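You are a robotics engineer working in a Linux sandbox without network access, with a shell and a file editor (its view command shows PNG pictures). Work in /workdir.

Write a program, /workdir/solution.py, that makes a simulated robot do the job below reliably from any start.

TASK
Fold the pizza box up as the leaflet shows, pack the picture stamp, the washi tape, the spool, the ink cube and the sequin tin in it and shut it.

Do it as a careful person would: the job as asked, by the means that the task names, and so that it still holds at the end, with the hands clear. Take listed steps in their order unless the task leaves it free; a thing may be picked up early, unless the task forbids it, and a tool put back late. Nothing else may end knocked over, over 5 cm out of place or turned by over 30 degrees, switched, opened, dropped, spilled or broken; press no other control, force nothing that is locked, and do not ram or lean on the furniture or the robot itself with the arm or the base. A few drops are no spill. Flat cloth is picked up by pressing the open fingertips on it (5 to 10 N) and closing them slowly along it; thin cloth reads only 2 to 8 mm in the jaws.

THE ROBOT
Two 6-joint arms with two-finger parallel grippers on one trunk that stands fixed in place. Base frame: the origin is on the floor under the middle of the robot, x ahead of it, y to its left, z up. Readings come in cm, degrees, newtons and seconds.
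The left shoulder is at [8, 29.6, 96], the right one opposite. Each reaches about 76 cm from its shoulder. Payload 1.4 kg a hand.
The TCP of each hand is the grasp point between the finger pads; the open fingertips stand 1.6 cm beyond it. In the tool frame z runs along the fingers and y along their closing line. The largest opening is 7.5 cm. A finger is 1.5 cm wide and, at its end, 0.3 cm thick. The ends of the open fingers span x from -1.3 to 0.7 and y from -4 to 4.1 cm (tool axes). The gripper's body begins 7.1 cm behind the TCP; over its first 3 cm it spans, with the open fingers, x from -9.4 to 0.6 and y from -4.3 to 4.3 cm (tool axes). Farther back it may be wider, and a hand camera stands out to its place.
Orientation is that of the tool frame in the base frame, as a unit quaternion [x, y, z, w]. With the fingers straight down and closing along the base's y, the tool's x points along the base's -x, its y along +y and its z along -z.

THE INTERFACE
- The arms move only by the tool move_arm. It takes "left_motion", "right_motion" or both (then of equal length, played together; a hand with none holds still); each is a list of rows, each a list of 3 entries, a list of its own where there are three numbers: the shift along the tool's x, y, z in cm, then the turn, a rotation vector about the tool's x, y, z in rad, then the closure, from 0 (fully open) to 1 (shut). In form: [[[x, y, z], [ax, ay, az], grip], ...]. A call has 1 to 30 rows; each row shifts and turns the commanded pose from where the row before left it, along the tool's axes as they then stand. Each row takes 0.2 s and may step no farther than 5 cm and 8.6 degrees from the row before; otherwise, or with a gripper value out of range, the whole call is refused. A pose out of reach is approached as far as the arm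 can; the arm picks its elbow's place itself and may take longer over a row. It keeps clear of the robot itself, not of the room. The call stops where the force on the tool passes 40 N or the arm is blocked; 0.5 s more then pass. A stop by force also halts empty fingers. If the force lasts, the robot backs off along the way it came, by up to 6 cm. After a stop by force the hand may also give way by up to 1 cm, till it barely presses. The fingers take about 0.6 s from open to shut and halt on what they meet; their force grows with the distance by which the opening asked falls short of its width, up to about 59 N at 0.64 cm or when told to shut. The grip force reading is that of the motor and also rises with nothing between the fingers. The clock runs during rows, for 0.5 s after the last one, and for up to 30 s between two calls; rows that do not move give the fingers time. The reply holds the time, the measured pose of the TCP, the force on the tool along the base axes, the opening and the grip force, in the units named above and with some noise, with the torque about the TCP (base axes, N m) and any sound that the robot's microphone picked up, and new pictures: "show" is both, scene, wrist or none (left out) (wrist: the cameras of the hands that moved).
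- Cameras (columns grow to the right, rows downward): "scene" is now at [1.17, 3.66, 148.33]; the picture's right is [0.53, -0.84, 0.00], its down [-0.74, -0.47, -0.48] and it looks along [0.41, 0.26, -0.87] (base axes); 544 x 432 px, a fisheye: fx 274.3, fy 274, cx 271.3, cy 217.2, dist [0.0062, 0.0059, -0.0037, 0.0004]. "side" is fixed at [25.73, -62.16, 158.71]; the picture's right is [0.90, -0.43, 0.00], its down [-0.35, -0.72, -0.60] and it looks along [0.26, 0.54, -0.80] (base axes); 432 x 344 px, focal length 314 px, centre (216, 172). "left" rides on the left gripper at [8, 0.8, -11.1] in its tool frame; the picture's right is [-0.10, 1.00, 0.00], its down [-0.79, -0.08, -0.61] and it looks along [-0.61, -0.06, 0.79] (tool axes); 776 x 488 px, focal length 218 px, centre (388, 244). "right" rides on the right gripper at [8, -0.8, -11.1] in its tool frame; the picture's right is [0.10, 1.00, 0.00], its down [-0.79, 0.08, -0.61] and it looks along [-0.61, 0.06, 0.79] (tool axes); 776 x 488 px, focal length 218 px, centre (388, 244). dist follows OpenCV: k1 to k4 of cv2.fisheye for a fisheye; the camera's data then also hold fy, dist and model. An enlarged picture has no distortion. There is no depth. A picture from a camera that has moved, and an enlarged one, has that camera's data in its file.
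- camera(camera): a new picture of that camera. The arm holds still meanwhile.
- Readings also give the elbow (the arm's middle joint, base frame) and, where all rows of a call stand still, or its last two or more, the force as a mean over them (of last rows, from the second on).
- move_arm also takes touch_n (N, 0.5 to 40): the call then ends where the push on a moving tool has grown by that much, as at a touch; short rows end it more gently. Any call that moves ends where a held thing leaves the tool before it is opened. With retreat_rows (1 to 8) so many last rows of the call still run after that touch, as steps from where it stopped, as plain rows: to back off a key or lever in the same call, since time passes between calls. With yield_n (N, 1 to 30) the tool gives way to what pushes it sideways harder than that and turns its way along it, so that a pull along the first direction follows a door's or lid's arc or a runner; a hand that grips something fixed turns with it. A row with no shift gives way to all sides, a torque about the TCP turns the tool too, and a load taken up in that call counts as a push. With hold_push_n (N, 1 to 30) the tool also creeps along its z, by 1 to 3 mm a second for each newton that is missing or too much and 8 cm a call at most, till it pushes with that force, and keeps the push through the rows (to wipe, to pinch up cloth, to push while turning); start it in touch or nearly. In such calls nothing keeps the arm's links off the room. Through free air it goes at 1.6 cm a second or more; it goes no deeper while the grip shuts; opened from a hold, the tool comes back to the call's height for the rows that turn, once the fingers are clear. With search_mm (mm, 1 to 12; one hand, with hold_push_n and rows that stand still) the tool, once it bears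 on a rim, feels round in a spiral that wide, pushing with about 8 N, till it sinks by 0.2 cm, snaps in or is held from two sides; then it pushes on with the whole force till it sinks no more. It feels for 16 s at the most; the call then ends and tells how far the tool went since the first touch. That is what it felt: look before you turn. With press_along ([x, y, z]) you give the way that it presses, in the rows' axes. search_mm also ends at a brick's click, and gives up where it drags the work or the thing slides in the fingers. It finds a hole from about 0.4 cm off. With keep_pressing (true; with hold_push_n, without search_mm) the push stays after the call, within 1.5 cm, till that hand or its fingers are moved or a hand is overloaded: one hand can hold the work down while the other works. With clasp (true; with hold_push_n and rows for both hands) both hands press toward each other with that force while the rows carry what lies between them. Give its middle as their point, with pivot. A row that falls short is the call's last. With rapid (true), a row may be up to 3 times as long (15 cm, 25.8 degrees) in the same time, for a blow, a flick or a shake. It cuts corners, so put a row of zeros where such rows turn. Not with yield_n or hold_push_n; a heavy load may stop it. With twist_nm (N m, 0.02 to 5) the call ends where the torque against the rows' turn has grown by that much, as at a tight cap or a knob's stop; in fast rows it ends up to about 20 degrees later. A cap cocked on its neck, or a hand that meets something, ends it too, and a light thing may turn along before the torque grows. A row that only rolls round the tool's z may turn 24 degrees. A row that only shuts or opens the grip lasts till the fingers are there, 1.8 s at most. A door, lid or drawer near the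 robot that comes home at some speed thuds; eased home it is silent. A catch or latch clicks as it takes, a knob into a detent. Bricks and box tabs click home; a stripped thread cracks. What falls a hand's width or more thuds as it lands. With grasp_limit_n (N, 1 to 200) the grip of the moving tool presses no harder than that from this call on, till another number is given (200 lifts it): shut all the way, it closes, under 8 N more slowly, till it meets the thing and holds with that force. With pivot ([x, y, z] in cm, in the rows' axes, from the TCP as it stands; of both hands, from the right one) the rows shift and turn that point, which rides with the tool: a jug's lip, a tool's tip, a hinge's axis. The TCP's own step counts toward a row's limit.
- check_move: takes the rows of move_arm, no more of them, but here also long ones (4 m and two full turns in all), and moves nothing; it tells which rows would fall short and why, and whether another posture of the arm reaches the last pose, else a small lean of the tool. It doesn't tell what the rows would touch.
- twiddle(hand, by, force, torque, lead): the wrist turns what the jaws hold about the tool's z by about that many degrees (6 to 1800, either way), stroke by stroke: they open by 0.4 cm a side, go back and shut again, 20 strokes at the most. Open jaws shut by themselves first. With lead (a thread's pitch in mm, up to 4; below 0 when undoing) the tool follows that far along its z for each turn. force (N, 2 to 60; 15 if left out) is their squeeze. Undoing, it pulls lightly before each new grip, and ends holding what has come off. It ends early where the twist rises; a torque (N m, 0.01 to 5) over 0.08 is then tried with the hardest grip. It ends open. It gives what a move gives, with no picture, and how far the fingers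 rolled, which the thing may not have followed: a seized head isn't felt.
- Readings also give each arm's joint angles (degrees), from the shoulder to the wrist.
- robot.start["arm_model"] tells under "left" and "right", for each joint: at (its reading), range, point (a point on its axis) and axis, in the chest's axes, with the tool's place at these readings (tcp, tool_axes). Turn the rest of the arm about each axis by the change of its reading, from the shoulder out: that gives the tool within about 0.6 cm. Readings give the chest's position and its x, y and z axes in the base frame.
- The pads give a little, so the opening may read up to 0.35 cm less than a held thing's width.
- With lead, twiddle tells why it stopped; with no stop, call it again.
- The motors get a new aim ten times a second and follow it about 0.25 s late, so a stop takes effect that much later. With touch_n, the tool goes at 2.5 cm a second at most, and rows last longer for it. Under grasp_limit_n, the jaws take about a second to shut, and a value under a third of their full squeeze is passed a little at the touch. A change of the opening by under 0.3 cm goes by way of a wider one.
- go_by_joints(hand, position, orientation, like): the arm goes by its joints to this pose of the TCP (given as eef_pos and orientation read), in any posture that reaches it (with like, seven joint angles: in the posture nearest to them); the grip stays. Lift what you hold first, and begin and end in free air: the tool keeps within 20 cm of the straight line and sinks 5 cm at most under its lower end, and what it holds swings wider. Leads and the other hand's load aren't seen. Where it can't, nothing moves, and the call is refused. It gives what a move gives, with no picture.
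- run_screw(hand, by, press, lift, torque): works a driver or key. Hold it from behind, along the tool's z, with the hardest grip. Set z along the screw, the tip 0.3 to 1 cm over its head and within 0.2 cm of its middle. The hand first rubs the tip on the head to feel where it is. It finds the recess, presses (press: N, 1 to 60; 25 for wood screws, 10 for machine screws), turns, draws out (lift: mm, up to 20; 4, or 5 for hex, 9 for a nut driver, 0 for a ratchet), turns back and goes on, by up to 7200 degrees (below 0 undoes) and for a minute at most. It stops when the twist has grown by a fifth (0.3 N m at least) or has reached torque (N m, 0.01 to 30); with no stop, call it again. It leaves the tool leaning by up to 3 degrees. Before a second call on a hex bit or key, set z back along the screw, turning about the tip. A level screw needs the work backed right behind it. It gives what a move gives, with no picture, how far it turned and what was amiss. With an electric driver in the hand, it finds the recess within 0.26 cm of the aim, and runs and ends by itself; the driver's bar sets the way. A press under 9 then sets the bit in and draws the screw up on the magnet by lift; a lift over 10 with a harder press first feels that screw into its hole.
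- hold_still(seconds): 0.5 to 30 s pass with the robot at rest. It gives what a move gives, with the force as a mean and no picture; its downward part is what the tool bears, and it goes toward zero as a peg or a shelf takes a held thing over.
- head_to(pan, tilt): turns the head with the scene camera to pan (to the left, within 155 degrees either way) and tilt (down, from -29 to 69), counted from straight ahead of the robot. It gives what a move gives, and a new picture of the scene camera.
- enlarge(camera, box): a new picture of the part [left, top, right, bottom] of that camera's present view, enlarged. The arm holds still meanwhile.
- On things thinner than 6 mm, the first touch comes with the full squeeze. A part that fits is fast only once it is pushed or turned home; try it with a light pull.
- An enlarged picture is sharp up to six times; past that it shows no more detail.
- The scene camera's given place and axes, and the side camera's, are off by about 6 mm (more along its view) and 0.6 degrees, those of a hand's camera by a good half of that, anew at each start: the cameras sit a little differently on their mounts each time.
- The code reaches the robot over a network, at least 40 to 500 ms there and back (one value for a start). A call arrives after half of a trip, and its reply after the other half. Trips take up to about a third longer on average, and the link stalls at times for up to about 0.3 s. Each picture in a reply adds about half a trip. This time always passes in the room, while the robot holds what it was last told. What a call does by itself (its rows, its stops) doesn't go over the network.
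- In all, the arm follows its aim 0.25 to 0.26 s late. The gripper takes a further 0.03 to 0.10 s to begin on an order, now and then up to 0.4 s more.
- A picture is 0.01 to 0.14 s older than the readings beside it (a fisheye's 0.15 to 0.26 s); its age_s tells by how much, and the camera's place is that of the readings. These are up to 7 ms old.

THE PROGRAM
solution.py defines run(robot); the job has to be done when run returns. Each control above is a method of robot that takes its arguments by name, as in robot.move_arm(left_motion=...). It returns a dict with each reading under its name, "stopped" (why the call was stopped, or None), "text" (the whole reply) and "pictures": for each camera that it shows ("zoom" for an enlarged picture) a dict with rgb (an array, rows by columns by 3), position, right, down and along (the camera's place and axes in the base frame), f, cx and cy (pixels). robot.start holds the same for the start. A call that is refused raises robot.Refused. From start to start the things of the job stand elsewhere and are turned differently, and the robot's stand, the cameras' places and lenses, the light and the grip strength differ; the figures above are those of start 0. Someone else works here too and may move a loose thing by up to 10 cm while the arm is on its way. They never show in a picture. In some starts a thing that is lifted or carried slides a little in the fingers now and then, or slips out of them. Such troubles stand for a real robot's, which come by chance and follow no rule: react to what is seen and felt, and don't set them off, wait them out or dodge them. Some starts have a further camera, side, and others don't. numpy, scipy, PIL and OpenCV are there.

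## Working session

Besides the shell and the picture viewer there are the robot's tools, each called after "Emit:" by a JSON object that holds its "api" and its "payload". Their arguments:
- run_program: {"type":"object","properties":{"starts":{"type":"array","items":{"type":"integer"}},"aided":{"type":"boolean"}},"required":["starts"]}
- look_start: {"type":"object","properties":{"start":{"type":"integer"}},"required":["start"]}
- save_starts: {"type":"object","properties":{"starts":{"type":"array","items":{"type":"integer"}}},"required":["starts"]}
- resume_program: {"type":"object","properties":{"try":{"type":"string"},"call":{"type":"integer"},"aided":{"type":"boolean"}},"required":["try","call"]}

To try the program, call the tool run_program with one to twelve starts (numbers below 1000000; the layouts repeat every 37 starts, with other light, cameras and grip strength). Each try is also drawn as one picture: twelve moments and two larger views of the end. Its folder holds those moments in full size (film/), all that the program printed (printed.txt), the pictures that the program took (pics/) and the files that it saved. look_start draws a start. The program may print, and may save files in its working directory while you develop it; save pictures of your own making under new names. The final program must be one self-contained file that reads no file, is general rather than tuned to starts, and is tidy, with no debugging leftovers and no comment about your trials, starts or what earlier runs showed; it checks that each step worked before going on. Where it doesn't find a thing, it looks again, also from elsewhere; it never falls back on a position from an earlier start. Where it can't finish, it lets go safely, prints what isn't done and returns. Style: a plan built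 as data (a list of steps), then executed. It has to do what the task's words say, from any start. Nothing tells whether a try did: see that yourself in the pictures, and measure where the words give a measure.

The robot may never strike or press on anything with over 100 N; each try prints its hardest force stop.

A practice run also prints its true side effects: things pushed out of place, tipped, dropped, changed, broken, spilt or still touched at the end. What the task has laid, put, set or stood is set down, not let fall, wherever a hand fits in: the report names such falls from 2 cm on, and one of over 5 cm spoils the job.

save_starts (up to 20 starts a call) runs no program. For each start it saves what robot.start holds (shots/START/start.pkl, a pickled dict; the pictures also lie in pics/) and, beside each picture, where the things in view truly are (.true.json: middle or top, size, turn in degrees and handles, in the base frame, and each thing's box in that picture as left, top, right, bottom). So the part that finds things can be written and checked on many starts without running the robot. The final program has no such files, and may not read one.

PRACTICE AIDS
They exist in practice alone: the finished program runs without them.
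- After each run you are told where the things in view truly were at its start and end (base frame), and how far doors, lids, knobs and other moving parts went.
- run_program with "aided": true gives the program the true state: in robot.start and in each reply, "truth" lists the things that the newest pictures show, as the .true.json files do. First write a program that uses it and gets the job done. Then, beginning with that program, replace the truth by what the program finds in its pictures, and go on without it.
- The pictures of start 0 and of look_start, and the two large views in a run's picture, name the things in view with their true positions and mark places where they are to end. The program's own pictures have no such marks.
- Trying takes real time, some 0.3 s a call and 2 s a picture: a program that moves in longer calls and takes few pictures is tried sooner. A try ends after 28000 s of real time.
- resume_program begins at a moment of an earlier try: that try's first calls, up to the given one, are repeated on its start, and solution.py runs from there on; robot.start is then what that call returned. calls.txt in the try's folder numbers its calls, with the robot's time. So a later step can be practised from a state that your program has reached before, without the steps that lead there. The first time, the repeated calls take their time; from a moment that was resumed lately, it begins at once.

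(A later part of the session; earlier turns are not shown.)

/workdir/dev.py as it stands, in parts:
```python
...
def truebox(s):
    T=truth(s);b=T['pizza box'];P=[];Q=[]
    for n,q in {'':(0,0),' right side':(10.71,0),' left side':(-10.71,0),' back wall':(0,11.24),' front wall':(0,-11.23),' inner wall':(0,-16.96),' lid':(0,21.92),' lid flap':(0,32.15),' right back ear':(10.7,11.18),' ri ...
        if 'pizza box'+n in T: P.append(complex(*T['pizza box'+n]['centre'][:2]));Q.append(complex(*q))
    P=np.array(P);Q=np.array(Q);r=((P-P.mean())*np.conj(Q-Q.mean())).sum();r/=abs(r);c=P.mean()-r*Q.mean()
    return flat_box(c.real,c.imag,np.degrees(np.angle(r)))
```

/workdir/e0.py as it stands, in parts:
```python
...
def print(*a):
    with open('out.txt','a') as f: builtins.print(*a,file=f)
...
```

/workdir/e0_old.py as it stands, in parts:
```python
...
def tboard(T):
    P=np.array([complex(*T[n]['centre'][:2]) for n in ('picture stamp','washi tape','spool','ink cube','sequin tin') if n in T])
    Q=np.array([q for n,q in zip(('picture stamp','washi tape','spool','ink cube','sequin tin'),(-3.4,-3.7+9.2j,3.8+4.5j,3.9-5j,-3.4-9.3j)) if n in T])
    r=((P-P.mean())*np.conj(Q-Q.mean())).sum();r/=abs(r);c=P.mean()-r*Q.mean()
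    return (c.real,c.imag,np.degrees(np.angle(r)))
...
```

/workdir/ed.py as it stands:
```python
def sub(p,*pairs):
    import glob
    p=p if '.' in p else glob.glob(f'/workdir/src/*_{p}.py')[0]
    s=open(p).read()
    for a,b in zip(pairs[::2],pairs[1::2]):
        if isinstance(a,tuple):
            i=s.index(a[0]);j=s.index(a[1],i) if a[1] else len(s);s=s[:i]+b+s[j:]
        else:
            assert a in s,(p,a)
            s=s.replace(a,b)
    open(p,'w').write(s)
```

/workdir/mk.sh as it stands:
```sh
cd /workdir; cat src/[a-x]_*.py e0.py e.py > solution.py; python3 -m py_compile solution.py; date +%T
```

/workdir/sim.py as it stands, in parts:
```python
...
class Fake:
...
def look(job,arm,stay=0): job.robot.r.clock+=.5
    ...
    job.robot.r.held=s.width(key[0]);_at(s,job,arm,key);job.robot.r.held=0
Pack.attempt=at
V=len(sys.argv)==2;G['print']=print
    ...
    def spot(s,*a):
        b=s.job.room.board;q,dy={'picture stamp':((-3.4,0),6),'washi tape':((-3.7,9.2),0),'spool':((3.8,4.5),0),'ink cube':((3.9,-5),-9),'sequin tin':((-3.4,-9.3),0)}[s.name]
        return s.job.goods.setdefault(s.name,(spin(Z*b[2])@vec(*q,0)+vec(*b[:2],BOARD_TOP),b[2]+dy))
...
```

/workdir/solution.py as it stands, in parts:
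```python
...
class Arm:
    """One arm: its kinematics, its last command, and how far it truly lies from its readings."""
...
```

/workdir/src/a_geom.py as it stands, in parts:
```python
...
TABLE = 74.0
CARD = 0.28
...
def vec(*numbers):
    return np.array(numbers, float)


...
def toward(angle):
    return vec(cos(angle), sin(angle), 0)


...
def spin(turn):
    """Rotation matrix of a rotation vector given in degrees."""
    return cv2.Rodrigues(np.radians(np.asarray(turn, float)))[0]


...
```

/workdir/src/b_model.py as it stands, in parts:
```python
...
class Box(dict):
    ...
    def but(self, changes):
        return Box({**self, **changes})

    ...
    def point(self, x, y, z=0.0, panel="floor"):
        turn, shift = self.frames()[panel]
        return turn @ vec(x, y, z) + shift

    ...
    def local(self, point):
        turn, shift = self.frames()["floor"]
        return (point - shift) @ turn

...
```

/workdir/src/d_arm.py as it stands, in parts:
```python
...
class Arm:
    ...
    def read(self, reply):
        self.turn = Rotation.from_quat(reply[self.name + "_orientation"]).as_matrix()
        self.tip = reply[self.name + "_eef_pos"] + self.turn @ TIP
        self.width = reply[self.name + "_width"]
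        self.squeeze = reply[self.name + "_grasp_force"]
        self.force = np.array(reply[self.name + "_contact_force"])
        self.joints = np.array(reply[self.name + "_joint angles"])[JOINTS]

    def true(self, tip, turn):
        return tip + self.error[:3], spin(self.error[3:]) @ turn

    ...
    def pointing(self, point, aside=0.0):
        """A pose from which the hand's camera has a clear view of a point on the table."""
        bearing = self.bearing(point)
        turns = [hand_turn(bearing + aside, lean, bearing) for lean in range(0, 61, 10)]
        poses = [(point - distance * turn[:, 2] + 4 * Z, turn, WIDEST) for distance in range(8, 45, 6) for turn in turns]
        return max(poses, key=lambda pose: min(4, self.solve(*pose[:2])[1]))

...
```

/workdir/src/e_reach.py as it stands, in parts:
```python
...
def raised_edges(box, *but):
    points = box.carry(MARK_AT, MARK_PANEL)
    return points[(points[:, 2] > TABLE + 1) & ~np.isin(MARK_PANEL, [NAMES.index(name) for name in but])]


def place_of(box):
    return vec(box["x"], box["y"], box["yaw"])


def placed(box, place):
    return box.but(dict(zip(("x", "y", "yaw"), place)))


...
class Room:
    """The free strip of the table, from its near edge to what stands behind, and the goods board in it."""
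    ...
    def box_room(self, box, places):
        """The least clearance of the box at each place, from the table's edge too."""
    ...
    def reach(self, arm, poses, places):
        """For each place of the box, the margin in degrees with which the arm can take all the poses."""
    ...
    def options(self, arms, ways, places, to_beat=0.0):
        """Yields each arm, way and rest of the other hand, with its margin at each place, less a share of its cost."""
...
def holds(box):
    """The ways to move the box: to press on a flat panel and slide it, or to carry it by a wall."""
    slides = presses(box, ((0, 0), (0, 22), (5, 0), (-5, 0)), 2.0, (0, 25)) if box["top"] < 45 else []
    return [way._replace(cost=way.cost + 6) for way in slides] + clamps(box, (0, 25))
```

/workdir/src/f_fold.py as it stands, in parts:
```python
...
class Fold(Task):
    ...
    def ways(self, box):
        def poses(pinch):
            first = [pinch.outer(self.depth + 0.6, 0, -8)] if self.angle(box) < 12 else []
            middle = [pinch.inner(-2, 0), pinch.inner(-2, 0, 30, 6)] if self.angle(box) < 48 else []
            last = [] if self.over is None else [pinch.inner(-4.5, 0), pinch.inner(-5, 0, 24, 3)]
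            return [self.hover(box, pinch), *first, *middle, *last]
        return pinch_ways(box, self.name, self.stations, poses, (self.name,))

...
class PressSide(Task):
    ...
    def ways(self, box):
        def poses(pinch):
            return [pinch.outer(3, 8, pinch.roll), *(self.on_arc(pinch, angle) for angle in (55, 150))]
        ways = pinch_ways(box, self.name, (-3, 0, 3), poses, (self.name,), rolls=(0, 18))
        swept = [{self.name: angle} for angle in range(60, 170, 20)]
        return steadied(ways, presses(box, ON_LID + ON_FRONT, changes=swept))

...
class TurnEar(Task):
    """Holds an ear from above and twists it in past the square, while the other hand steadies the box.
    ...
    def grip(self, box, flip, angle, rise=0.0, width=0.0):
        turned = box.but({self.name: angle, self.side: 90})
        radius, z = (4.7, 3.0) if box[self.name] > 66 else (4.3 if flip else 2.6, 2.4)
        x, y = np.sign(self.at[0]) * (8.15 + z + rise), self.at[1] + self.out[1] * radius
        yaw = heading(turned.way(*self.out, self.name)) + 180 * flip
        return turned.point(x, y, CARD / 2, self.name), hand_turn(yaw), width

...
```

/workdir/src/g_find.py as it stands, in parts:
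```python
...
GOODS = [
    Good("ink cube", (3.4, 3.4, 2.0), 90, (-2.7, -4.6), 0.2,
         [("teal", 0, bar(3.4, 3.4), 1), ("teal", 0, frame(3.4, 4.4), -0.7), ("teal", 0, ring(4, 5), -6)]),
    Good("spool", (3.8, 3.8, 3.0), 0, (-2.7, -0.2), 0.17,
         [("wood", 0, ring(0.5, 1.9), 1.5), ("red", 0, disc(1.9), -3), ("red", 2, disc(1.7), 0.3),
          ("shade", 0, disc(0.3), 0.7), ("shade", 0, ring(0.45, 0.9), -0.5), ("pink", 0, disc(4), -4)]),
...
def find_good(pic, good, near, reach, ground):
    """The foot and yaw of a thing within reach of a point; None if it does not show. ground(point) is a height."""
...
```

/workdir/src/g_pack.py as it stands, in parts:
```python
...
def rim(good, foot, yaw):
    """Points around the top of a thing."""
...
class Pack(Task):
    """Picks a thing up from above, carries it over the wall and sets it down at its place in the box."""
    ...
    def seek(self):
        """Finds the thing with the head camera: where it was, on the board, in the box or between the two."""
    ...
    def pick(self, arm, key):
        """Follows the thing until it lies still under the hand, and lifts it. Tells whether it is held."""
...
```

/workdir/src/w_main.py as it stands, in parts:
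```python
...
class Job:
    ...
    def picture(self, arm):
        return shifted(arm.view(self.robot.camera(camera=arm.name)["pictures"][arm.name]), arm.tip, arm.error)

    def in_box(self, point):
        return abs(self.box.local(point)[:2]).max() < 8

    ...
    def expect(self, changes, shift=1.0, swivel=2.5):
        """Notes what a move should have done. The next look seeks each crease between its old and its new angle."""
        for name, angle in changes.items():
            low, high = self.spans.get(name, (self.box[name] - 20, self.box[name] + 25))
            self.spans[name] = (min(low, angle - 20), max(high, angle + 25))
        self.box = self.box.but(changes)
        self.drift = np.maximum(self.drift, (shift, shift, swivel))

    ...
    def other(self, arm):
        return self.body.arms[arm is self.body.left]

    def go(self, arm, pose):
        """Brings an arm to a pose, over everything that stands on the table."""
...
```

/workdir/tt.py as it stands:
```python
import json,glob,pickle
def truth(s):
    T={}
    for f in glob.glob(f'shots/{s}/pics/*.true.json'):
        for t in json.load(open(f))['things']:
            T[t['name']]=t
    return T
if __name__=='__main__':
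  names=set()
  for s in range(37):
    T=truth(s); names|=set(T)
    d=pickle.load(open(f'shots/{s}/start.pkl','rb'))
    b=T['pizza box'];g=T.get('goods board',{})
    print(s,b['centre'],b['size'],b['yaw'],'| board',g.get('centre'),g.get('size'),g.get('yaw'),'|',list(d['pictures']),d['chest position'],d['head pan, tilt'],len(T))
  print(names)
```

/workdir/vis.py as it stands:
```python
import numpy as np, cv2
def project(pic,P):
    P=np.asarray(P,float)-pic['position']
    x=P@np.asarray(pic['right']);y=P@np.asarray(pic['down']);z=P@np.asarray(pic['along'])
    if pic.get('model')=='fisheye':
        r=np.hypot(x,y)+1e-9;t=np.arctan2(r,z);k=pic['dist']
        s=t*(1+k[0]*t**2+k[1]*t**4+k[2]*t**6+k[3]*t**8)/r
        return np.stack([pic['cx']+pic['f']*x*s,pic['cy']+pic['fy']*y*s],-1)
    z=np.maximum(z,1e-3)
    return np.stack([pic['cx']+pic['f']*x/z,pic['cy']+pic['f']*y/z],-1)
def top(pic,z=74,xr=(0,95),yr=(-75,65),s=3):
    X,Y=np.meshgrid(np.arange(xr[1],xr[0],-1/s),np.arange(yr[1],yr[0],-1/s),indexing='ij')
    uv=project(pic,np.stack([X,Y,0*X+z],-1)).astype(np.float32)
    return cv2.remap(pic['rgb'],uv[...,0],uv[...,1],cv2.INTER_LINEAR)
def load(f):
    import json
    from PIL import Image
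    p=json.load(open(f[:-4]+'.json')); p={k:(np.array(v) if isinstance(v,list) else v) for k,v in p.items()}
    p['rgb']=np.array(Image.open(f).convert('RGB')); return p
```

```bash
cd /workdir && sort -n simall.txt; for s in 1; do grep -nE "spool|done|!!|\)\)" runs/091_start$s/out.txt | cut -c1-150; done; grep -n "GOODS\b" -A8 src/g_find.py | head -30
```

```text
0 cpu 25 clock 999 bad 0 ||rc|rc|||rc||rc||
1 cpu 33 clock 996 bad 0 rc|||||rc|rc||rc||
2 cpu 34 clock 961 bad 0 ||lc|||lc|||||
3 cpu 31 clock 990 bad 0 ||rc|||lc|||||
4 cpu 28 clock 972 bad 0 ||rc||rc||||||
5 cpu 35 clock 991 bad 1 rc||rc|rc||rc|||||
6 cpu 30 clock 976 bad 0 rc||rcrc||||||||
7 cpu 37 clock 1028 bad 1 lc||rc||rc|rc|||rc||
8 cpu 31 clock 951 bad 0 ||lc|||lc|||||
9 cpu 31 clock 980 bad 1 ||rc|rc|||||rc||
10 cpu 33 clock 1063 bad 2 rc||rc|rc|rc|rc|||rc||
11 cpu 26 clock 989 bad 2 ||rc||rc||||||
12 cpu 35 clock 988 bad 0 lc||lc|||lc|||||
13 cpu 26 clock 1000 bad 0 ||rc||rc||||rc||
14 cpu 26 clock 958 bad 1 ||lc||||||||
15 cpu 33 clock 982 bad 0 rc||||||||rc||
16 cpu 32 clock 983 bad 0 ||rc|rc|||||rc||
17 cpu 36 clock 987 bad 1 rp||rc|rc|||||rc||
18 cpu 32 clock 964 bad 0 rc||||||||rc||
19 cpu 34 clock 976 bad 1 ||||||rcrc||rc||
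20 cpu 36 clock 1009 bad 0 rc||rc||rc||||||
21 cpu 37 clock 1014 bad 0 rc||rc||rc||||||
22 cpu 46 clock 934 bad 0 rc|||rc|||||||
23 cpu 48 clock 971 bad 0 ||rc||||rc||rc||
24 cpu 38 clock 988 bad 0 ||rc||rc||||||
25 cpu 39 clock 1012 bad 0 rc||rc||rc||||rc||
26 cpu 35 clock 1009 bad 0 ||rc|rc|||rc||rc||
27 cpu 39 clock 946 bad 0 ||||||rc||||
28 cpu 33 clock 990 bad 0 rc||rc||rc||||||
29 cpu 33 clock 933 bad 0 ||lc||||||||
30 cpu 44 clock 975 bad 0 rc||lc|lc||lc|||||
31 cpu 34 clock 985 bad 0 ||rclc|||lc|||||
32 cpu 35 clock 949 bad 0 rc||||||||||
33 cpu 31 clock 978 bad 0 ||rc||rc||||||
34 cpu 31 clock 1048 bad 3 rc|||rc|rc|rc|||rc||
35 cpu 10 clock 370 bad 0 rc||  the right front ear cannot be reached;
36 cpu 33 clock 995 bad 2 lc||rc||rc||||||
3: spot 15 spool [48.  26.2 74.8] [-0.5  0.6]
21:done: stand the sides up
25:done: crease the sides
38:done: turn the ears in
44:done: raise the front wall
45:  !! 242 stopped in row 3 (right hand): the held thing left the tool; []
46:  )) 269 click, click
48:done: roll the inner wall into its slots
69:done: stand the wings and the flap up
74: spot 486 spool [47.8 24.9 74.8] [-0.7 -0.8]
77: spot 497 spool [45.1  2.1 74.3] [-0.8 -1.2]
90:done: pack the goods
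94:done: raise the back wall
106:done: shut the lid
109:done: press the tabs home
77:GOODS = [
78-    Good("ink cube", (3.4, 3.4, 2.0), 90, (-2.7, -4.6), 0.2,
79-         [("teal", 0, bar(3.4, 3.4), 1), ("teal", 0, frame(3.4, 4.4), -0.7), ("teal", 0, ring(4, 5), -6)]),
80-    Good("spool", (3.8, 3.8, 3.0), 0, (-2.7, -0.2), 0.17,
81-         [("wood", 0, ring(0.5, 1.9), 1.5), ("red", 0, disc(1.9), -3), ("red", 2, disc(1.7), 0.3),
82-          ("shade", 0, disc(0.3), 0.7), ("shade", 0, ring(0.45, 0.9), -0.5), ("pink", 0, disc(4), -4)]),
83-    Good("washi tape", (4.2, 4.2, 1.8), 0, (-2.7, 4.5), 0.2,
84-         [("pink", 0, ring(1.4, 2.1), 0.8), ("pink", 0, disc(1.3), -1), ("pink", 0, ring(2.2, 2.8), -0.7)]),
85-    Good("sequin tin", (4.4, 4.4, 2.2), 0, (3.0, -3.0), 0.33,
```

```bash
cd /workdir && cat src/g_find.py; sed -n 69,92p runs/091_start1/out.txt; cat gl.py; python3 sim.py 35
```

```text
# Finding things on the table.


def from_above(pic, low, high, height, step):
    """A grid of points at a height, and the logarithms of the colours that the picture shows there."""
    x, y = np.mgrid[low[0]:high[0]:step, low[1]:high[1]:step]
    points = np.stack([x, y, np.full_like(x, height)], -1)
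    return points, np.log(sample(pic["rgb"], project(pic, points)).astype(np.float32) + 10)


def best_cover(points, layers, reach, yaws, merit=sum):
    """The place where shapes cover most; layers pairs each map of gains with a shape's weight at given points."""
    step = points[1, 0, 0] - points[0, 0, 0]
    offsets = np.moveaxis(np.indices((2 * int(reach / step) + 1,) * 2) - int(reach / step), 0, -1) * step
    found = []
    for yaw in yaws:
        local = offsets @ spin(Z * yaw)[:2, :2]
        score = merit([cv2.filter2D(gain.astype(np.float32), -1, shape(local).astype(np.float32),
                                    borderType=cv2.BORDER_CONSTANT) for gain, shape in layers])
        found.append((float(score.max()), *points.reshape(-1, 3)[score.argmax(), :2], yaw))
    return max(found)[0], vec(*max(found)[1:])


def find_layout(pic):
    """The flat blank and the room around it, from the head camera; None if they do not show."""
    step = 0.5
    points, logs = from_above(pic, (10, -80), (90, 70), TABLE, step)
    x, y = points[..., 0], points[..., 1]
    warmth, light = logs[..., 0] - logs[..., 2], logs[..., 1]
    middle = (x > 38) & (x < 62) & (abs(y) < 35)
    plain = np.median(logs[middle & (warmth < np.percentile(warmth[middle], 25))], 0)
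    warmth, light = warmth - plain[0] + plain[2], light - plain[1]
    warmth *= 0.55 / np.clip(np.percentile(warmth[middle], 90), 0.2, 0.6)
    grey = (abs(warmth) < 0.2) & (light > -0.45)
    near = x[np.argmax(np.convolve(grey[:, abs(y[0] + 5) < 40].mean(1) > 0.15, np.ones(16), "valid") == 16), 0]
    left = y[0, grey[(x[:, 0] > near) & (x[:, 0] < near + 45)].mean(0) > 0.35].max(initial=0)
    dark = cv2.dilate(((light < -0.6) & (warmth < 0.25)).astype(np.uint8), np.ones((5, 5))) > 0
    known = (x > near) & ~dark
    gain = np.where(y < left, np.clip((warmth - 0.3) / 0.12, -1, 1), -1) * known

    def blank(xy, margin=0.05):
        return np.any([inside(outline, xy, margin) for *_, outline in PANELS.values()], 0)

    area, place = best_cover(points, [(gain, blank)], 36, range(0, 360, 3))
    taken = blank((points[..., :2] - place[:2]) @ spin(Z * place[2])[:2, :2], 2.0)
    gain = np.where(grey | (y > left) | taken & (gain > 0) | (x < near), -1, 1) * ~dark
    board_area, board = best_cover(points, [(gain, lambda xy: (abs(xy) < BOARD / 2).all(-1))], 16, range(0, 180, 3))
    if area * step ** 2 < 650 or board_area * step ** 2 < 220:
        return None
    room = Room(near, near + 35, board)
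    busy = cv2.morphologyEx(logs, cv2.MORPH_GRADIENT, np.ones((3, 3))).max(-1) > 0.35
    behind = busy & ~taken & (room.off_board(points) > 3) & (x > near + 26) & (y > -35) & (y < 25)
    room.far = min(room.far, np.sort(np.r_[x[behind], [np.inf] * 20])[15])
    return flat_box(*place), room


def disc(radius):
    return lambda xy: np.linalg.norm(xy, axis=-1) < radius


def ring(inner, outer):
    return lambda xy: disc(outer)(xy) & ~disc(inner)(xy)


def bar(length, width, y=0.0):
    return lambda xy: (abs(xy - (0, y)) < (length / 2, width / 2)).all(-1)


def frame(inner, outer):
    return lambda xy: bar(outer, outer)(xy) & ~bar(inner, inner)(xy)


# A thing to pack: its size, the turn after which it looks the same (0 if round), its place in the box, the least
# likeness to know it by, and its marks: a colour, a depth below the top, a shape, and a weight for or against it.
Good = namedtuple("Good", "name size symmetry slot least marks")

GOODS = [
    Good("ink cube", (3.4, 3.4, 2.0), 90, (-2.7, -4.6), 0.2,
         [("teal", 0, bar(3.4, 3.4), 1), ("teal", 0, frame(3.4, 4.4), -0.7), ("teal", 0, ring(4, 5), -6)]),
    Good("spool", (3.8, 3.8, 3.0), 0, (-2.7, -0.2), 0.17,
         [("wood", 0, ring(0.5, 1.9), 1.5), ("red", 0, disc(1.9), -3), ("red", 2, disc(1.7), 0.3),
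          ("shade", 0, disc(0.3), 0.7), ("shade", 0, ring(0.45, 0.9), -0.5), ("pink", 0, disc(4), -4)]),
    Good("washi tape", (4.2, 4.2, 1.8), 0, (-2.7, 4.5), 0.2,
         [("pink", 0, ring(1.4, 2.1), 0.8), ("pink", 0, disc(1.3), -1), ("pink", 0, ring(2.2, 2.8), -0.7)]),
    Good("sequin tin", (4.4, 4.4, 2.2), 0, (3.0, -3.0), 0.33,
         [("yellow", 0, disc(1.85), 1), ("yellow", 0, ring(1.9, 2.4), -2), ("yellow", 0, ring(2.5, 4.5), -3),
          ("teal", 0, ring(1.9, 2.6), -6)]),
    Good("picture stamp", (5.0, 3.6, 2.2), 360, (3.0, 3.0), 0.2,
         [("green", 0, bar(3.6, 0.4, 0.12), 0.5), ("green", 0, bar(5.4, 2.4), -1),
          ("salmon", 0, bar(3.6, 0.4, -0.48), 0.5), ("salmon", 0, bar(5.4, 2.4), -1)]),
]


def colours(logs):
    """How much of each colour (0 to 1) shows at each point, measured against the brown of the card nearby."""
    tints = np.stack([logs[..., 0] - logs[..., 1], logs[..., 1] - logs[..., 2], logs[..., 1]], -1)
    usual = vec(0.25, 0.33, np.median(logs[..., 1]))
    brown = (abs(tints - usual)[..., :2] < 0.18).all(-1)
    red, yellow, light = np.moveaxis(tints - np.median(np.vstack([tints[brown], [usual] * 200]), 0), -1, 0)
    signs = {"teal": [-4 * red - 1.8, 3 * light + 3], "pink": [7 * red, -7 * yellow - 1.3, 4 * light + 2.4],
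             "yellow": [6 * yellow - 0.8, 7 * red + 2.8, 4 * light + 1.6], "green": [-5 * red, 5 * yellow],
             "salmon": [7 * red, -7 * yellow], "red": [5 * red - 1, -3 * light - 1.5], "shade": [0.4 - 1.2 * light],
             "wood": [2 - 9 * abs(red), 2 - 8 * abs(yellow), 4 * light + 3]}
    return {name: np.min(values, 0).clip(0, 1) for name, values in signs.items()}


def find_good(pic, good, near, reach, ground):
    """The foot and yaw of a thing within reach of a point; None if it does not show. ground(point) is a height."""
    def share(shape):
        return lambda xy: shape(xy) / shape(xy).sum()

    def merit(shares):
        return np.prod([part.clip(0) ** weight if weight > 0 else np.exp(weight * part)
                        for part, (*_, weight) in zip(shares, good.marks)], 0)

    place, yaws = vec(*near[:2], 0), np.arange(0, good.symmetry or 1, 10)
    for step, window in ((0.16, reach), (0.07, 1.0)):
        top = ground(place * (1, 1, 0)) + good.size[2]
        maps = {depth: from_above(pic, place - window - 5, place + window + 5, top - depth, step)
                for _, depth, *_ in good.marks}
        shown = {depth: colours(logs) for depth, (_, logs) in maps.items()}
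        layers = [(shown[depth][colour], share(shape)) for colour, depth, shape, _ in good.marks]
        score, place = best_cover(maps[0][0], layers, 5, yaws, merit)
        yaws = place[2] + (np.arange(-8, 9, 2) if good.symmetry else yaws)
    return (vec(*place[:2], top - good.size[2]), place[2]) if score > good.least else None


done: stand the wings and the flap up
 spot 473 ink cube [56.3 23.3 74.8] [-1.5 -0. ]
 L69 c478/394 t1055 l m0.8 Rfear 84 top 90!=83 Lfear 96!=90
 L70 c483/398 t1066 l m0.9 top 89!=83 Lfear 96!=90
 spot 484 ink cube [46.7  5.3 74.3] [-0.7 -0.2]
 spot 486 spool [47.8 24.9 74.8] [-0.7 -0.8]
 L71 c491/403 t1085 l m0.8 top 90!=83 Lfear 97!=90
 L72 c496/407 t1097 l m0.9 inner 92 top 89!=83 Lfear 96!=90
 spot 497 spool [45.1  2.1 74.3] [-0.8 -1.2]
 spot 499 washi tape [41.2 19.2 74.8] [-0.9 -0.6]
 L73 c504/412 t1115 l m0.9 x 43 top 89!=83 Lfear 96!=90
 L74 c509/416 t1126 l m0.9 top 89!=83 Lfear 96!=90
 spot 510 washi tape [42.7 -1.5 74.3] [-0.4 -0.2]
 spot 512 sequin tin [59.  14.3 74.8] [-0.8 -0.7]
 L75 c517/421 t1144 l m0.8 top 89!=83 Lfear 97!=90
 L76 c522/425 t1156 l m1.0 top 89!=83 Lfear 97!=90
 spot 523 sequin tin [41.5  7.8 74.3] [-0.8 -0.4]
 spot 525 picture stamp [49.9 17.3 74.8] [-0.7 -0.5]
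 L77 c530/430 t1172 l m0.9 top 89!=83
 L78 c535/434 t1184 l m0.9 top 89!=83
 spot 536 picture stamp [38.3  2.5 74.3] [-0.6 -0.2]
done: pack the goods
 L79 c538/435 t1187 l m0.9 top 89!=83 Lfear 96!=90
 L80 c541/437 t1194 r m0.8 Lfear 96!=90
# python3 gl.py RUN ARM FROM TO good : tip and good in true box frame
from dev import *
import sys
run,n,a,b,g=sys.argv[1:6];L=pickle.load(open(f'runs/{run}/log.pkl','rb'));D=pickle.load(open(f'runs/{run}/data.pkl','rb'))
def f(v,k=1): return ','.join(f'{x:.{k}f}' for x in v)
for i,(r,c) in list(enumerate(L))[int(a):int(b)]:
    d=([d for d in D if d['call']<=i and d['arm']==n] or [dict(error=D[0]['both'][n])])[-1];e=d['error']
    K={t['name']:t for t in r.get('truth',[])};G=K.get(g);B=K.get('pizza box')
    T=Rotation.from_quat(r[n+'_orientation']).as_matrix();t=r[n+'_eef_pos']+T@TIP
    print(i,f(t+e[:3]),'d',f(t-c[n][0]),'F',f(r[n+'_contact_force'],0),f"w{r[n+'_width']:.1f}/{r[n+'_grasp_force']:.0f}",'lean',f([np.degrees(np.arccos(-T[2,2])),heading(-T[:,0])],0),'|',G and f([*G['centre'],G['tilt']]),'|',B and f([*B['centre'][:2],B['yaw']]))
shift right ('left side', 0, -1, 0, 0) [  33.  -31. -172.] [  39.  -28. -192.]
done: stand the sides up
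done: crease the sides
stopped, as the right front ear cannot be reached; not done: turn the ears in, raise the front wall, roll the inner wall into its slots, stand the wings and the flap up, pack the goods, raise the back wall, shut the lid, press the tabs home
35 cpu 12 clock 370 bad 0 
```

```bash
cd /workdir && python3 gl.py 091_start1 left 398 436 spool | cut -c1-130
```

```text
398 47.9,26.5,82.6 d 0.1,0.2,0.2 F -0,0,-0 w7.5/0 lean 16,-1 | 48.5,25.7,76.3,0.0 | 43.1,4.2,147.0
399 47.7,25.2,75.6 d 0.1,0.2,0.2 F -0,1,2 w6.2/0 lean 16,-1 | 48.5,25.7,76.3,0.0 | 43.1,4.2,147.0
400 47.7,25.1,75.5 d 0.1,0.2,0.2 F 1,0,-0 w3.7/10 lean 16,-1 | 48.5,25.8,76.3,0.0 | 43.1,4.2,147.0
401 47.6,25.2,82.9 d 0.0,0.2,0.0 F 2,0,-2 w3.7/10 lean 16,-1 | 48.4,25.8,83.6,0.0 | 43.1,4.2,147.0
402 45.4,2.9,83.1 d 0.3,0.3,0.3 F 4,-2,0 w3.7/10 lean 19,-122 | 45.6,2.7,83.4,2.0 | 43.1,4.2,147.0
403 45.3,2.9,82.1 d 0.1,0.3,0.3 F -4,2,-0 w3.7/10 lean 19,-121 | 45.5,2.7,82.6,1.0 | 43.1,4.2,147.0
404 45.1,2.7,75.6 d 0.0,0.0,0.8 F -0,-0,9 w3.7/14 lean 20,-121 | 45.8,3.2,76.6,40.0 | 43.1,4.2,147.0
405 45.3,2.9,82.9 d 0.2,0.3,0.1 F -2,2,-3 w4.7/0 lean 19,-121 | 45.9,3.3,76.6,36.0 | 43.1,4.2,147.0
406 44.1,3.6,86.3 d 0.2,0.3,0.1 F 1,-1,-1 w7.5/0 lean 7,-36 | 45.9,3.3,76.6,36.0 | 43.1,4.2,147.0
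407 41.4,20.6,82.5 d -0.1,0.2,0.1 F 3,-0,-0 w7.5/0 lean 15,-16 | 45.9,3.3,76.6,36.0 | 43.1,4.2,147.0
408 41.1,19.5,75.7 d 0.1,0.2,0.3 F 0,0,2 w6.6/0 lean 15,-16 | 45.9,3.3,76.6,36.0 | 43.1,4.1,147.0
409 41.0,19.5,75.5 d 0.1,0.2,0.2 F 0,1,-0 w4.1/12 lean 15,-16 | 45.9,3.3,76.6,36.0 | 43.1,4.1,147.0
410 41.0,19.6,83.0 d 0.0,0.3,0.2 F 0,-1,-1 w4.1/13 lean 15,-16 | 45.9,3.3,76.6,36.0 | 43.1,4.1,147.0
411 42.9,-1.1,83.1 d 0.2,0.2,0.3 F 5,-3,0 w4.1/13 lean 19,-122 | 45.9,3.3,76.6,36.0 | 43.1,4.1,147.0
412 42.9,-1.0,82.1 d 0.3,0.3,0.3 F 1,-1,1 w4.1/12 lean 19,-121 | 45.9,3.3,76.6,36.0 | 43.1,4.1,147.0
413 42.8,-1.1,75.4 d 0.2,0.2,0.6 F 0,-0,5 w4.1/13 lean 19,-121 | 45.9,3.3,76.6,36.0 | 43.1,4.1,147.0
414 42.8,-1.0,82.8 d 0.2,0.2,0.0 F 1,-0,-3 w5.1/0 lean 19,-122 | 45.9,3.3,76.6,36.0 | 43.1,4.1,147.0
415 41.7,-0.3,86.5 d 0.2,0.2,0.3 F -2,3,-1 w7.5/0 lean 8,-41 | 45.9,3.3,76.6,36.0 | 43.1,4.1,147.0
416 59.4,16.1,82.7 d 0.2,0.4,0.3 F -3,2,-0 w7.5/0 lean 21,-16 | 45.9,3.3,76.6,36.0 | 43.1,4.1,147.0
417 59.1,14.7,75.8 d 0.2,0.4,0.4 F -0,0,0 w6.8/0 lean 21,-16 | 45.9,3.3,76.6,36.0 | 43.1,4.1,147.0
418 59.1,14.7,75.7 d 0.1,0.3,0.3 F -2,1,0 w4.3/10 lean 21,-16 | 45.9,3.3,76.6,36.0 | 43.1,4.1,147.0
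419 58.9,14.8,82.9 d -0.0,0.5,0.1 F -3,1,-3 w4.3/10 lean 21,-16 | 45.9,3.3,76.6,36.0 | 43.1,4.1,147.0
420 41.9,8.5,82.9 d 0.2,0.4,0.1 F 4,-2,-1 w4.3/10 lean 19,-121 | 45.9,3.3,76.6,36.0 | 43.1,4.1,147.0
421 41.6,8.3,82.0 d 0.0,0.4,0.2 F -5,3,0 w4.3/9 lean 19,-121 | 45.9,3.3,76.6,36.0 | 43.1,4.1,147.0
422 41.7,8.1,75.4 d 0.1,0.3,0.7 F -1,2,8 w4.3/10 lean 19,-121 | 45.9,3.3,76.6,36.0 | 43.1,4.1,147.0
423 41.7,8.2,82.9 d 0.1,0.3,0.1 F 2,0,-3 w5.3/0 lean 19,-122 | 45.9,3.3,76.6,36.0 | 43.1,4.1,147.0
424 41.7,7.9,86.5 d 0.2,0.3,0.3 F -9,6,-2 w7.5/0 lean 3,-33 | 45.9,3.3,76.6,36.0 | 43.1,4.1,147.0
425 50.5,19.0,82.5 d -0.0,0.5,0.2 F 3,-1,0 w7.5/0 lean 18,-100 | 45.9,3.3,76.6,36.0 | 43.1,4.1,147.0
426 50.0,17.8,75.6 d 0.1,0.3,0.3 F 0,0,1 w6.0/0 lean 18,-104 | 45.9,3.3,76.6,36.0 | 43.1,4.1,147.0
427 50.0,17.8,75.6 d 0.1,0.3,0.3 F -0,-0,-0 w3.5/13 lean 18,-104 | 45.9,3.3,76.6,36.0 | 43.1,4.1,147.0
428 49.9,17.9,82.9 d 0.0,0.4,0.0 F 1,0,-2 w3.5/13 lean 18,-104 | 45.9,3.3,76.6,36.0 | 43.1,4.1,147.0
429 38.8,3.2,83.0 d 0.4,0.4,0.2 F -1,1,-1 w3.5/13 lean 19,-122 | 45.9,3.3,76.6,36.0 | 43.1,4.1,147.0
430 38.7,3.3,82.1 d 0.2,0.4,0.3 F -4,2,0 w3.5/13 lean 19,-121 | 45.9,3.3,76.6,36.0 | 43.1,4.1,147.0
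431 38.7,3.2,75.3 d 0.2,0.3,0.6 F 1,-1,5 w3.5/12 lean 19,-121 | 45.9,3.3,76.6,36.0 | 43.1,4.1,147.0
432 38.7,3.3,83.1 d 0.2,0.4,0.3 F 4,-3,-1 w4.6/0 lean 19,-121 | 45.9,3.3,76.6,36.0 | 43.1,4.1,147.0
433 38.7,3.0,86.7 d 0.3,0.2,0.4 F 5,-4,2 w7.5/0 lean 3,-41 | 45.9,3.3,76.6,36.0 | 43.1,4.1,147.0
434 47.2,11.3,82.0 d 0.2,0.2,0.2 F -10,4,-1 w5.3/0 lean 3,-32 | 45.9,3.3,76.6,36.0 | 43.1,4.1,147.0
435 47.2,11.1,77.6 d 0.2,0.3,0.1 F 4,-2,-1 w0.9/54 lean 4,-32 | 46.0,3.5,76.6,33.0 | 43.4,4.3,148.0
```

```bash
cd /workdir && cat > gs.py <<'E'
# python3 gs.py RUNNO : final goods in true box frame minus slot, tilt; final crease angles
from dev import *
import sys
for f in sorted(glob.glob(f'runs/{sys.argv[1]}_*/log.pkl')):
    L=pickle.load(open(f,'rb'));K={}
    for r,c in L: K.update({t['name']:t for t in r.get('truth',[])})
    B=K['pizza box'];out=[]
    for g in GOODS:
        p=(np.array(K[g.name]['centre'])-B['centre'])@spin(Z*B['yaw'])
        if abs(p[:2]).max()<9: out.append('%+.1f,%+.1f'%tuple(p[:2]-g.slot)+(' T%d'%K[g.name]['tilt'] if K[g.name]['tilt']>3 else ''))
    if out: print(f[9:-8],' | '.join(out),[round(t['now']) for t in K.values() if 'now' in t])
print([t['name'][10:] for t in K.values() if 'now' in t])
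E
python3 gs.py 091; python3 gs.py '08*' | head
```

```text
start1 -0.2,-0.9 | -0.0,-1.2 T32 | -0.2,-0.3 | -0.0,-0.6 | -0.1,+0.2 [90, 90, 90, 88, 94, 90, 84, 88, 90, 91, 90, 90, 90, 90]
start11 -0.1,+0.2 | +0.0,+0.0 | +0.0,+0.1 | +0.3,-0.1 | +0.4,-0.0 [90, 90, 91, 89, 89, 90, 90, 88, 90, 94, 90, 90, 91, 85]
start3 -0.1,+0.5 | -0.2,-0.1 | -0.1,-0.0 | -0.0,-0.0 | -0.1,+0.2 [91, 90, 90, 90, 88, 90, 90, 90, 84, 88, 95, 89, 90, 90]
start4 +0.1,-0.5 | +0.1,-0.5 | +0.1,+0.0 | +0.0,-0.5 | +0.2,-0.2 [90, 91, 90, 88, 93, 90, 88, 90, 90, 92, 84, 95, 91, 90]
start7 +0.1,-0.0 | +0.1,-0.3 | -0.2,+0.4 | -0.0,-0.2 | +0.2,+0.2 [89, 89, 90, 96, 88, 90, 93, 90, 85, 90, 90, 89, 91, 90]
['right front ear', 'right side', 'front wall', 'wall top', 'inner wall', 'right back ear', 'back wall', 'left front ear', 'right lid wing', 'lid', 'lid flap', 'left lid wing', 'left back ear', 'left side']
start8 -1.0,-0.2 | -0.1,-0.5 T90 | -0.2,-1.2 | -0.2,-1.1 | +0.5,-1.8 [88, 81, 97, 95, 26, 101, 102, 89, 90, 74, 90, 105, 89, 90]
['wall top', 'inner wall', 'front wall', 'right front ear', 'lid flap', 'right side', 'left side', 'lid', 'right lid wing', 'left lid wing', 'back wall', 'right back ear', 'left back ear']
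```

```bash
cd /workdir && python3 gl.py 091_start1 left 390 406 'ink cube' | cut -c1-130; cat v.py | head -30; cat mont.py
```

```text
390 56.2,23.5,75.6 d 0.1,0.1,0.3 F 0,1,1 w5.8/0 lean 18,-23 | 57.8,23.3,75.8,0.0 | 43.1,4.2,147.0
391 56.2,23.5,75.5 d 0.1,0.2,0.2 F 2,-0,-0 w3.3/12 lean 18,-23 | 58.0,23.4,75.8,0.0 | 43.1,4.2,147.0
392 56.3,23.5,82.8 d 0.1,0.2,-0.0 F 4,0,-2 w3.3/12 lean 18,-23 | 57.9,23.4,83.0,0.0 | 43.1,4.2,147.0
393 48.1,7.1,83.1 d 0.4,0.2,0.3 F -5,1,-2 w3.3/12 lean 19,-122 | 47.7,6.1,83.0,4.0 | 43.1,4.2,147.0
394 48.0,6.6,82.1 d 0.5,0.2,0.3 F -4,2,-1 w3.3/12 lean 20,-122 | 47.7,5.6,81.4,3.0 | 43.1,4.2,147.0
395 47.7,6.5,75.7 d 0.2,0.1,0.9 F -1,1,9 w3.3/12 lean 20,-122 | 47.4,5.5,75.3,0.0 | 43.1,4.2,147.0
396 47.6,6.6,82.9 d 0.2,0.2,0.1 F 1,0,-1 w4.3/0 lean 20,-122 | 47.4,5.5,75.3,0.0 | 43.1,4.2,147.0
397 46.2,7.0,86.4 d 0.1,0.1,0.3 F 3,-1,-0 w7.5/0 lean 8,-31 | 47.4,5.5,75.3,0.0 | 43.1,4.2,147.0
398 47.9,26.5,82.6 d 0.1,0.2,0.2 F -0,0,-0 w7.5/0 lean 16,-1 | 47.4,5.5,75.3,0.0 | 43.1,4.2,147.0
399 47.7,25.2,75.6 d 0.1,0.2,0.2 F -0,1,2 w6.2/0 lean 16,-1 | 47.4,5.5,75.3,0.0 | 43.1,4.2,147.0
400 47.7,25.1,75.5 d 0.1,0.2,0.2 F 1,0,-0 w3.7/10 lean 16,-1 | 47.4,5.5,75.3,0.0 | 43.1,4.2,147.0
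401 47.6,25.2,82.9 d 0.0,0.2,0.0 F 2,0,-2 w3.7/10 lean 16,-1 | 47.4,5.5,75.3,0.0 | 43.1,4.2,147.0
402 45.4,2.9,83.1 d 0.3,0.3,0.3 F 4,-2,0 w3.7/10 lean 19,-122 | 47.4,5.5,75.3,0.0 | 43.1,4.2,147.0
403 45.3,2.9,82.1 d 0.1,0.3,0.3 F -4,2,-0 w3.7/10 lean 19,-121 | 47.4,5.5,75.3,0.0 | 43.1,4.2,147.0
404 45.1,2.7,75.6 d 0.0,0.0,0.8 F -0,-0,9 w3.7/14 lean 20,-121 | 48.0,6.5,75.3,0.0 | 43.1,4.2,147.0
405 45.3,2.9,82.9 d 0.2,0.3,0.1 F -2,2,-3 w4.7/0 lean 19,-121 | 48.0,6.5,75.3,0.0 | 43.1,4.2,147.0
import sys,glob,os
from PIL import Image, ImageDraw
# v.py cam cols crop(l,t,r,b|0) scale [idx...]   newest run unless RUN set
run=os.environ.get('RUN'); run=sorted(glob.glob(f'runs/{run}_*' if run else 'runs/*'),key=os.path.getmtime)[-1]
fs=[f for c in sys.argv[1].split(',') for f in glob.glob(f'{run}/pics/*_{c}.png') if '/000_' not in f]
fs.sort(key=lambda f:int(os.path.basename(f).split('_')[0]))
print(run,len(fs))
if len(sys.argv)>5: fs=[fs[int(i)] for i in sys.argv[5:]]
ims=[Image.open(f).convert('RGB') for f in fs]
if sys.argv[3]!='0': ims=[i.crop(tuple(map(int,sys.argv[3].split(',')))) if i.width>700 else i for i in ims]
w=int(sys.argv[4]); ims=[i.resize((w,i.height*w//i.width),Image.LANCZOS) for i in ims]
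cols=min(int(sys.argv[2]),len(ims));H=max(i.height for i in ims)
M=Image.new('RGB',(w*cols,H*((len(ims)+cols-1)//cols)))
for k,i in enumerate(ims):
    ImageDraw.Draw(i).text((3,3),os.path.basename(fs[k]),fill=(255,255,0)); M.paste(i,(w*(k%cols),H*(k//cols)))
M.save('pics/m.png')
import sys
from PIL import Image, ImageDraw
def mont(files,out,cols=3,w=None):
    ims=[Image.open(f).convert('RGB') for f in files]
    if w: ims=[i.resize((w,int(i.height*w/i.width)),Image.LANCZOS) for i in ims]
    W=max(i.width for i in ims);H=max(i.height for i in ims)
    cols=min(cols,len(ims))
    M=Image.new('RGB',(W*cols,H*((len(ims)+cols-1)//cols)))
    for k,i in enumerate(ims):
        ImageDraw.Draw(i).text((3,3),files[k].split('/')[-1],fill=(255,255,0))
        M.paste(i,(W*(k%cols),H*(k//cols)))
    M.save(out)
if __name__=='__main__':
    mont(sys.argv[3:],'pics/m.png',int(sys.argv[1]),int(sys.argv[2]))
```

```bash
cd /workdir && cat > t7.py <<'E'
from dev import *
import dev,sys
exec('def tboard'+open('e0_old.py').read().split('def tboard')[1].split('def calib')[0])
s=35
st=pickle.load(open(f'shots/{s}/start.pkl','rb'));arms=[Arm(a,st) for a in('left','right')]
box=placed(truebox(s),(39,-28,168)).but({'left side':88,'right side':88,'left back ear':91,'right back ear':91});room=Room(18.5,53.5,tboard(truth(s)))
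o=placed(box,(0,0,0));here=place_of(box);print(room.board)
moves=np.array(list(product(range(-22,23,2),range(-36,37,3),range(-110,111,10))),float)
P=here+moves[room.box_room(o,here+moves)>1.5];print(len(P),P.min(0),P.max(0))
fg=dev.forearm_gap
for nm,o2 in (('left front ear',o),('right front ear',o),('right front ear',o.but({'left front ear':88}))):
  W=TurnEar(nm,82,157).ways(o2)
  for add in (0,20):
    dev.forearm_gap=lambda *a:fg(*a)+add
    res={}
    for m,arm,way,rest in room.options(arms,W,P):
        k=(arm.name,way.key)
        if m.max()>res.get(k,(-99,))[0]: res[k]=(float(m.max().round(1)),P[m.argmax()].round().tolist(),rest.key[1:])
    print(nm,add,res)
  print('   alone',{(a.name,w.key):float(room.reach(a,w.poses,P).max().round(1)) for a in arms for w in W})
E
python3 t7.py
```

```text
(np.float64(43.43088378245247), np.float64(3.8133751442764994), np.float64(-84.73466746453222))
28 [ 27. -31. 168.] [ 39. -28. 198.]
left front ear 0 {('right', 1): (12.3, [35.0, -31.0, 168.0], (5.8, -18, 150, 43))}
left front ear 20 {('right', 1): (12.3, [35.0, -31.0, 168.0], (5.8, -18, 150, 43))}
   alone {('left', 0): -60.0, ('left', 1): -60.0, ('right', 0): -42.0, ('right', 1): 29.0}
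right front ear 0 {('right', 0): (-0.1, [35.0, -31.0, 188.0], (-5.8, -18, 60, 34))}
right front ear 20 {('right', 0): (6.3, [35.0, -28.0, 178.0], (-5.8, -18, 60, 34))}
   alone {('left', 0): -60.0, ('left', 1): -41.1, ('right', 0): 23.7, ('right', 1): -46.2}
right front ear 0 {('right', 0): (-0.1, [35.0, -31.0, 188.0], (-5.8, -18, 60, 34))}
right front ear 20 {('right', 0): (6.3, [35.0, -28.0, 178.0], (-5.8, -18, 60, 34))}
   alone {('left', 0): -60.0, ('left', 1): -41.1, ('right', 0): 23.7, ('right', 1): -46.2}
```

```bash
cd /workdir && cat > p.py <<'E'
from ed import sub
sub('reach','''        moves = moves[self.box_room(origin, here + moves) > 1.5]
''','''        moves = moves[self.box_room(origin, here + moves) > 0]
        if len(moves) < 200:
            moves = np.vstack([moves + between for between in product((0, 1), (0, 1.5), (0, 5))])
        moves = moves[self.box_room(origin, here + moves) > 1.5]
''','3 * (gap - 3))','3 * (gap - 2.5))')
sub('main','''        self.goods = {}
''','''        self.goods, self.packed = {}, {}
''')
sub('pack','''        self.job, self.packed = None, False
''','''        self.job = None
''','return self.packed','return self.name in job.packed',
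'''    def ways(self, box):
        others = [rim(good, box.point(*good.slot, CARD), 90) for good in GOODS if good is not self.good]
        points, slot, ways = np.vstack([raised_edges(box), *others]), box.point(*self.good.slot, CARD), []
''','''    def neighbours(self):
        """The rims of the things that are packed already, for a box at the origin."""
        return [rim(good, vec(*self.job.packed[good.name], TABLE + CARD), 90) for good in GOODS
                if good.name in self.job.packed]

    def slot(self):
        """The thing's place in the box, moved a little where a neighbour has come to lie too near."""
        def merit(slot):
            own = rim(self.good, vec(*slot, 0), 90)[:, None, :2]
            gaps = [np.linalg.norm(own - other[:, :2], axis=-1).min() for other in self.neighbours()]
            return min([1.0, *gaps]) - 0.3 * np.linalg.norm(slot - self.good.slot)
        return max((self.good.slot + vec(0, shift) for shift in np.linspace(-0.6, 0.6, 7)), key=merit)

    def ways(self, box):
        points, slot, ways = np.vstack([raised_edges(box), *self.neighbours()]), box.point(*self.slot(), CARD), []
''',
('    def attempt(self, job, arm, key):',None),'''    def overhang(self, arm, yaw, lean):
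        """How far along the fingers' width the held thing is seen to sit from where it should."""
        foot = arm.true(arm.tip, arm.turn)[0] - self.grip(np.zeros(3), yaw, lean, 0)[0]
        found = find_good(self.job.picture(arm), self.good, foot, 0, lambda _: foot[2])
        ahead = (found[0] - foot) @ toward(yaw) if found and np.linalg.norm(found[0] - foot) < 2 else 0
        return ahead * toward(yaw)

    def attempt(self, job, arm, key):
        def at_slot(width, rise):
            return self.grip(job.box.point(*slot, CARD) - off, job.box["yaw"] + key[0], key[1], width, rise)

        if not (self.pick(arm, key) and self.holds(arm, key)):
            return
        slot, off = self.slot(), np.zeros(3)
        job.go(arm, at_slot(0, 8))
        job.expect({}, 0.5, 1)
        job.look(arm)
        off = self.overhang(arm, job.box["yaw"] + key[0], key[1])
        job.go(arm, at_slot(0, 7))
        if self.holds(arm, key):
            move, opening = job.body.move, arm.width + 1
            move(arm, at_slot(0, 1), at_slot(0, 0.4), *[at_slot(0, 0)] * 3, pace=1)
            move(arm, *[at_slot(opening, 0)] * 5, at_slot(opening, 8), pace=1.2)
            job.goods[self.name] = (job.box.point(*slot, CARD), job.box["yaw"] + 90)

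    def check(self, job, arm, way):
        for aside in (0, 50, -50):
            job.go(arm, arm.pointing(job.goods[self.name][0], aside))
            if job.in_box(job.goods[self.name][0]):
                job.look(arm)
            if self.spot(job.picture(arm), job.goods[self.name][0], 10):
                break
        else:
            self.seek()
        place = job.box.local(job.goods[self.name][0])[:2]
        if np.linalg.norm(place - self.slot()) < 1.2:
            job.packed[self.name] = place


''')
sub('find','(-2.7, -4.6)','(-2.7, -4.8)','(-2.7, -0.2)','(-2.8, -0.3)','(-2.7, 4.5)','(-2.7, 4.6)')
E
python3 p.py
cat >> e0.py <<'E'
_oh=Pack.overhang
def oh(s,arm,yaw,lean):
    o=_oh(s,arm,yaw,lean);print(' overhang',round(o@toward(yaw),2));return o
Pack.overhang=oh
E
sed -i 's/^Pack.attempt=at/Pack.attempt=at;Pack.overhang=G["_oh"]/' sim.py; python3 sim.py 35 34
```

```text
34 cpu 33 clock 1028 bad 3 rc||rc||rc||||rc||
35 cpu 34 clock 1053 bad 3 rc||rcrc||rc||||rc||
```

```bash
cd /workdir && sh mk.sh; cat e.py
```

```text
23:51:55
def main(robot): _run(robot)
```

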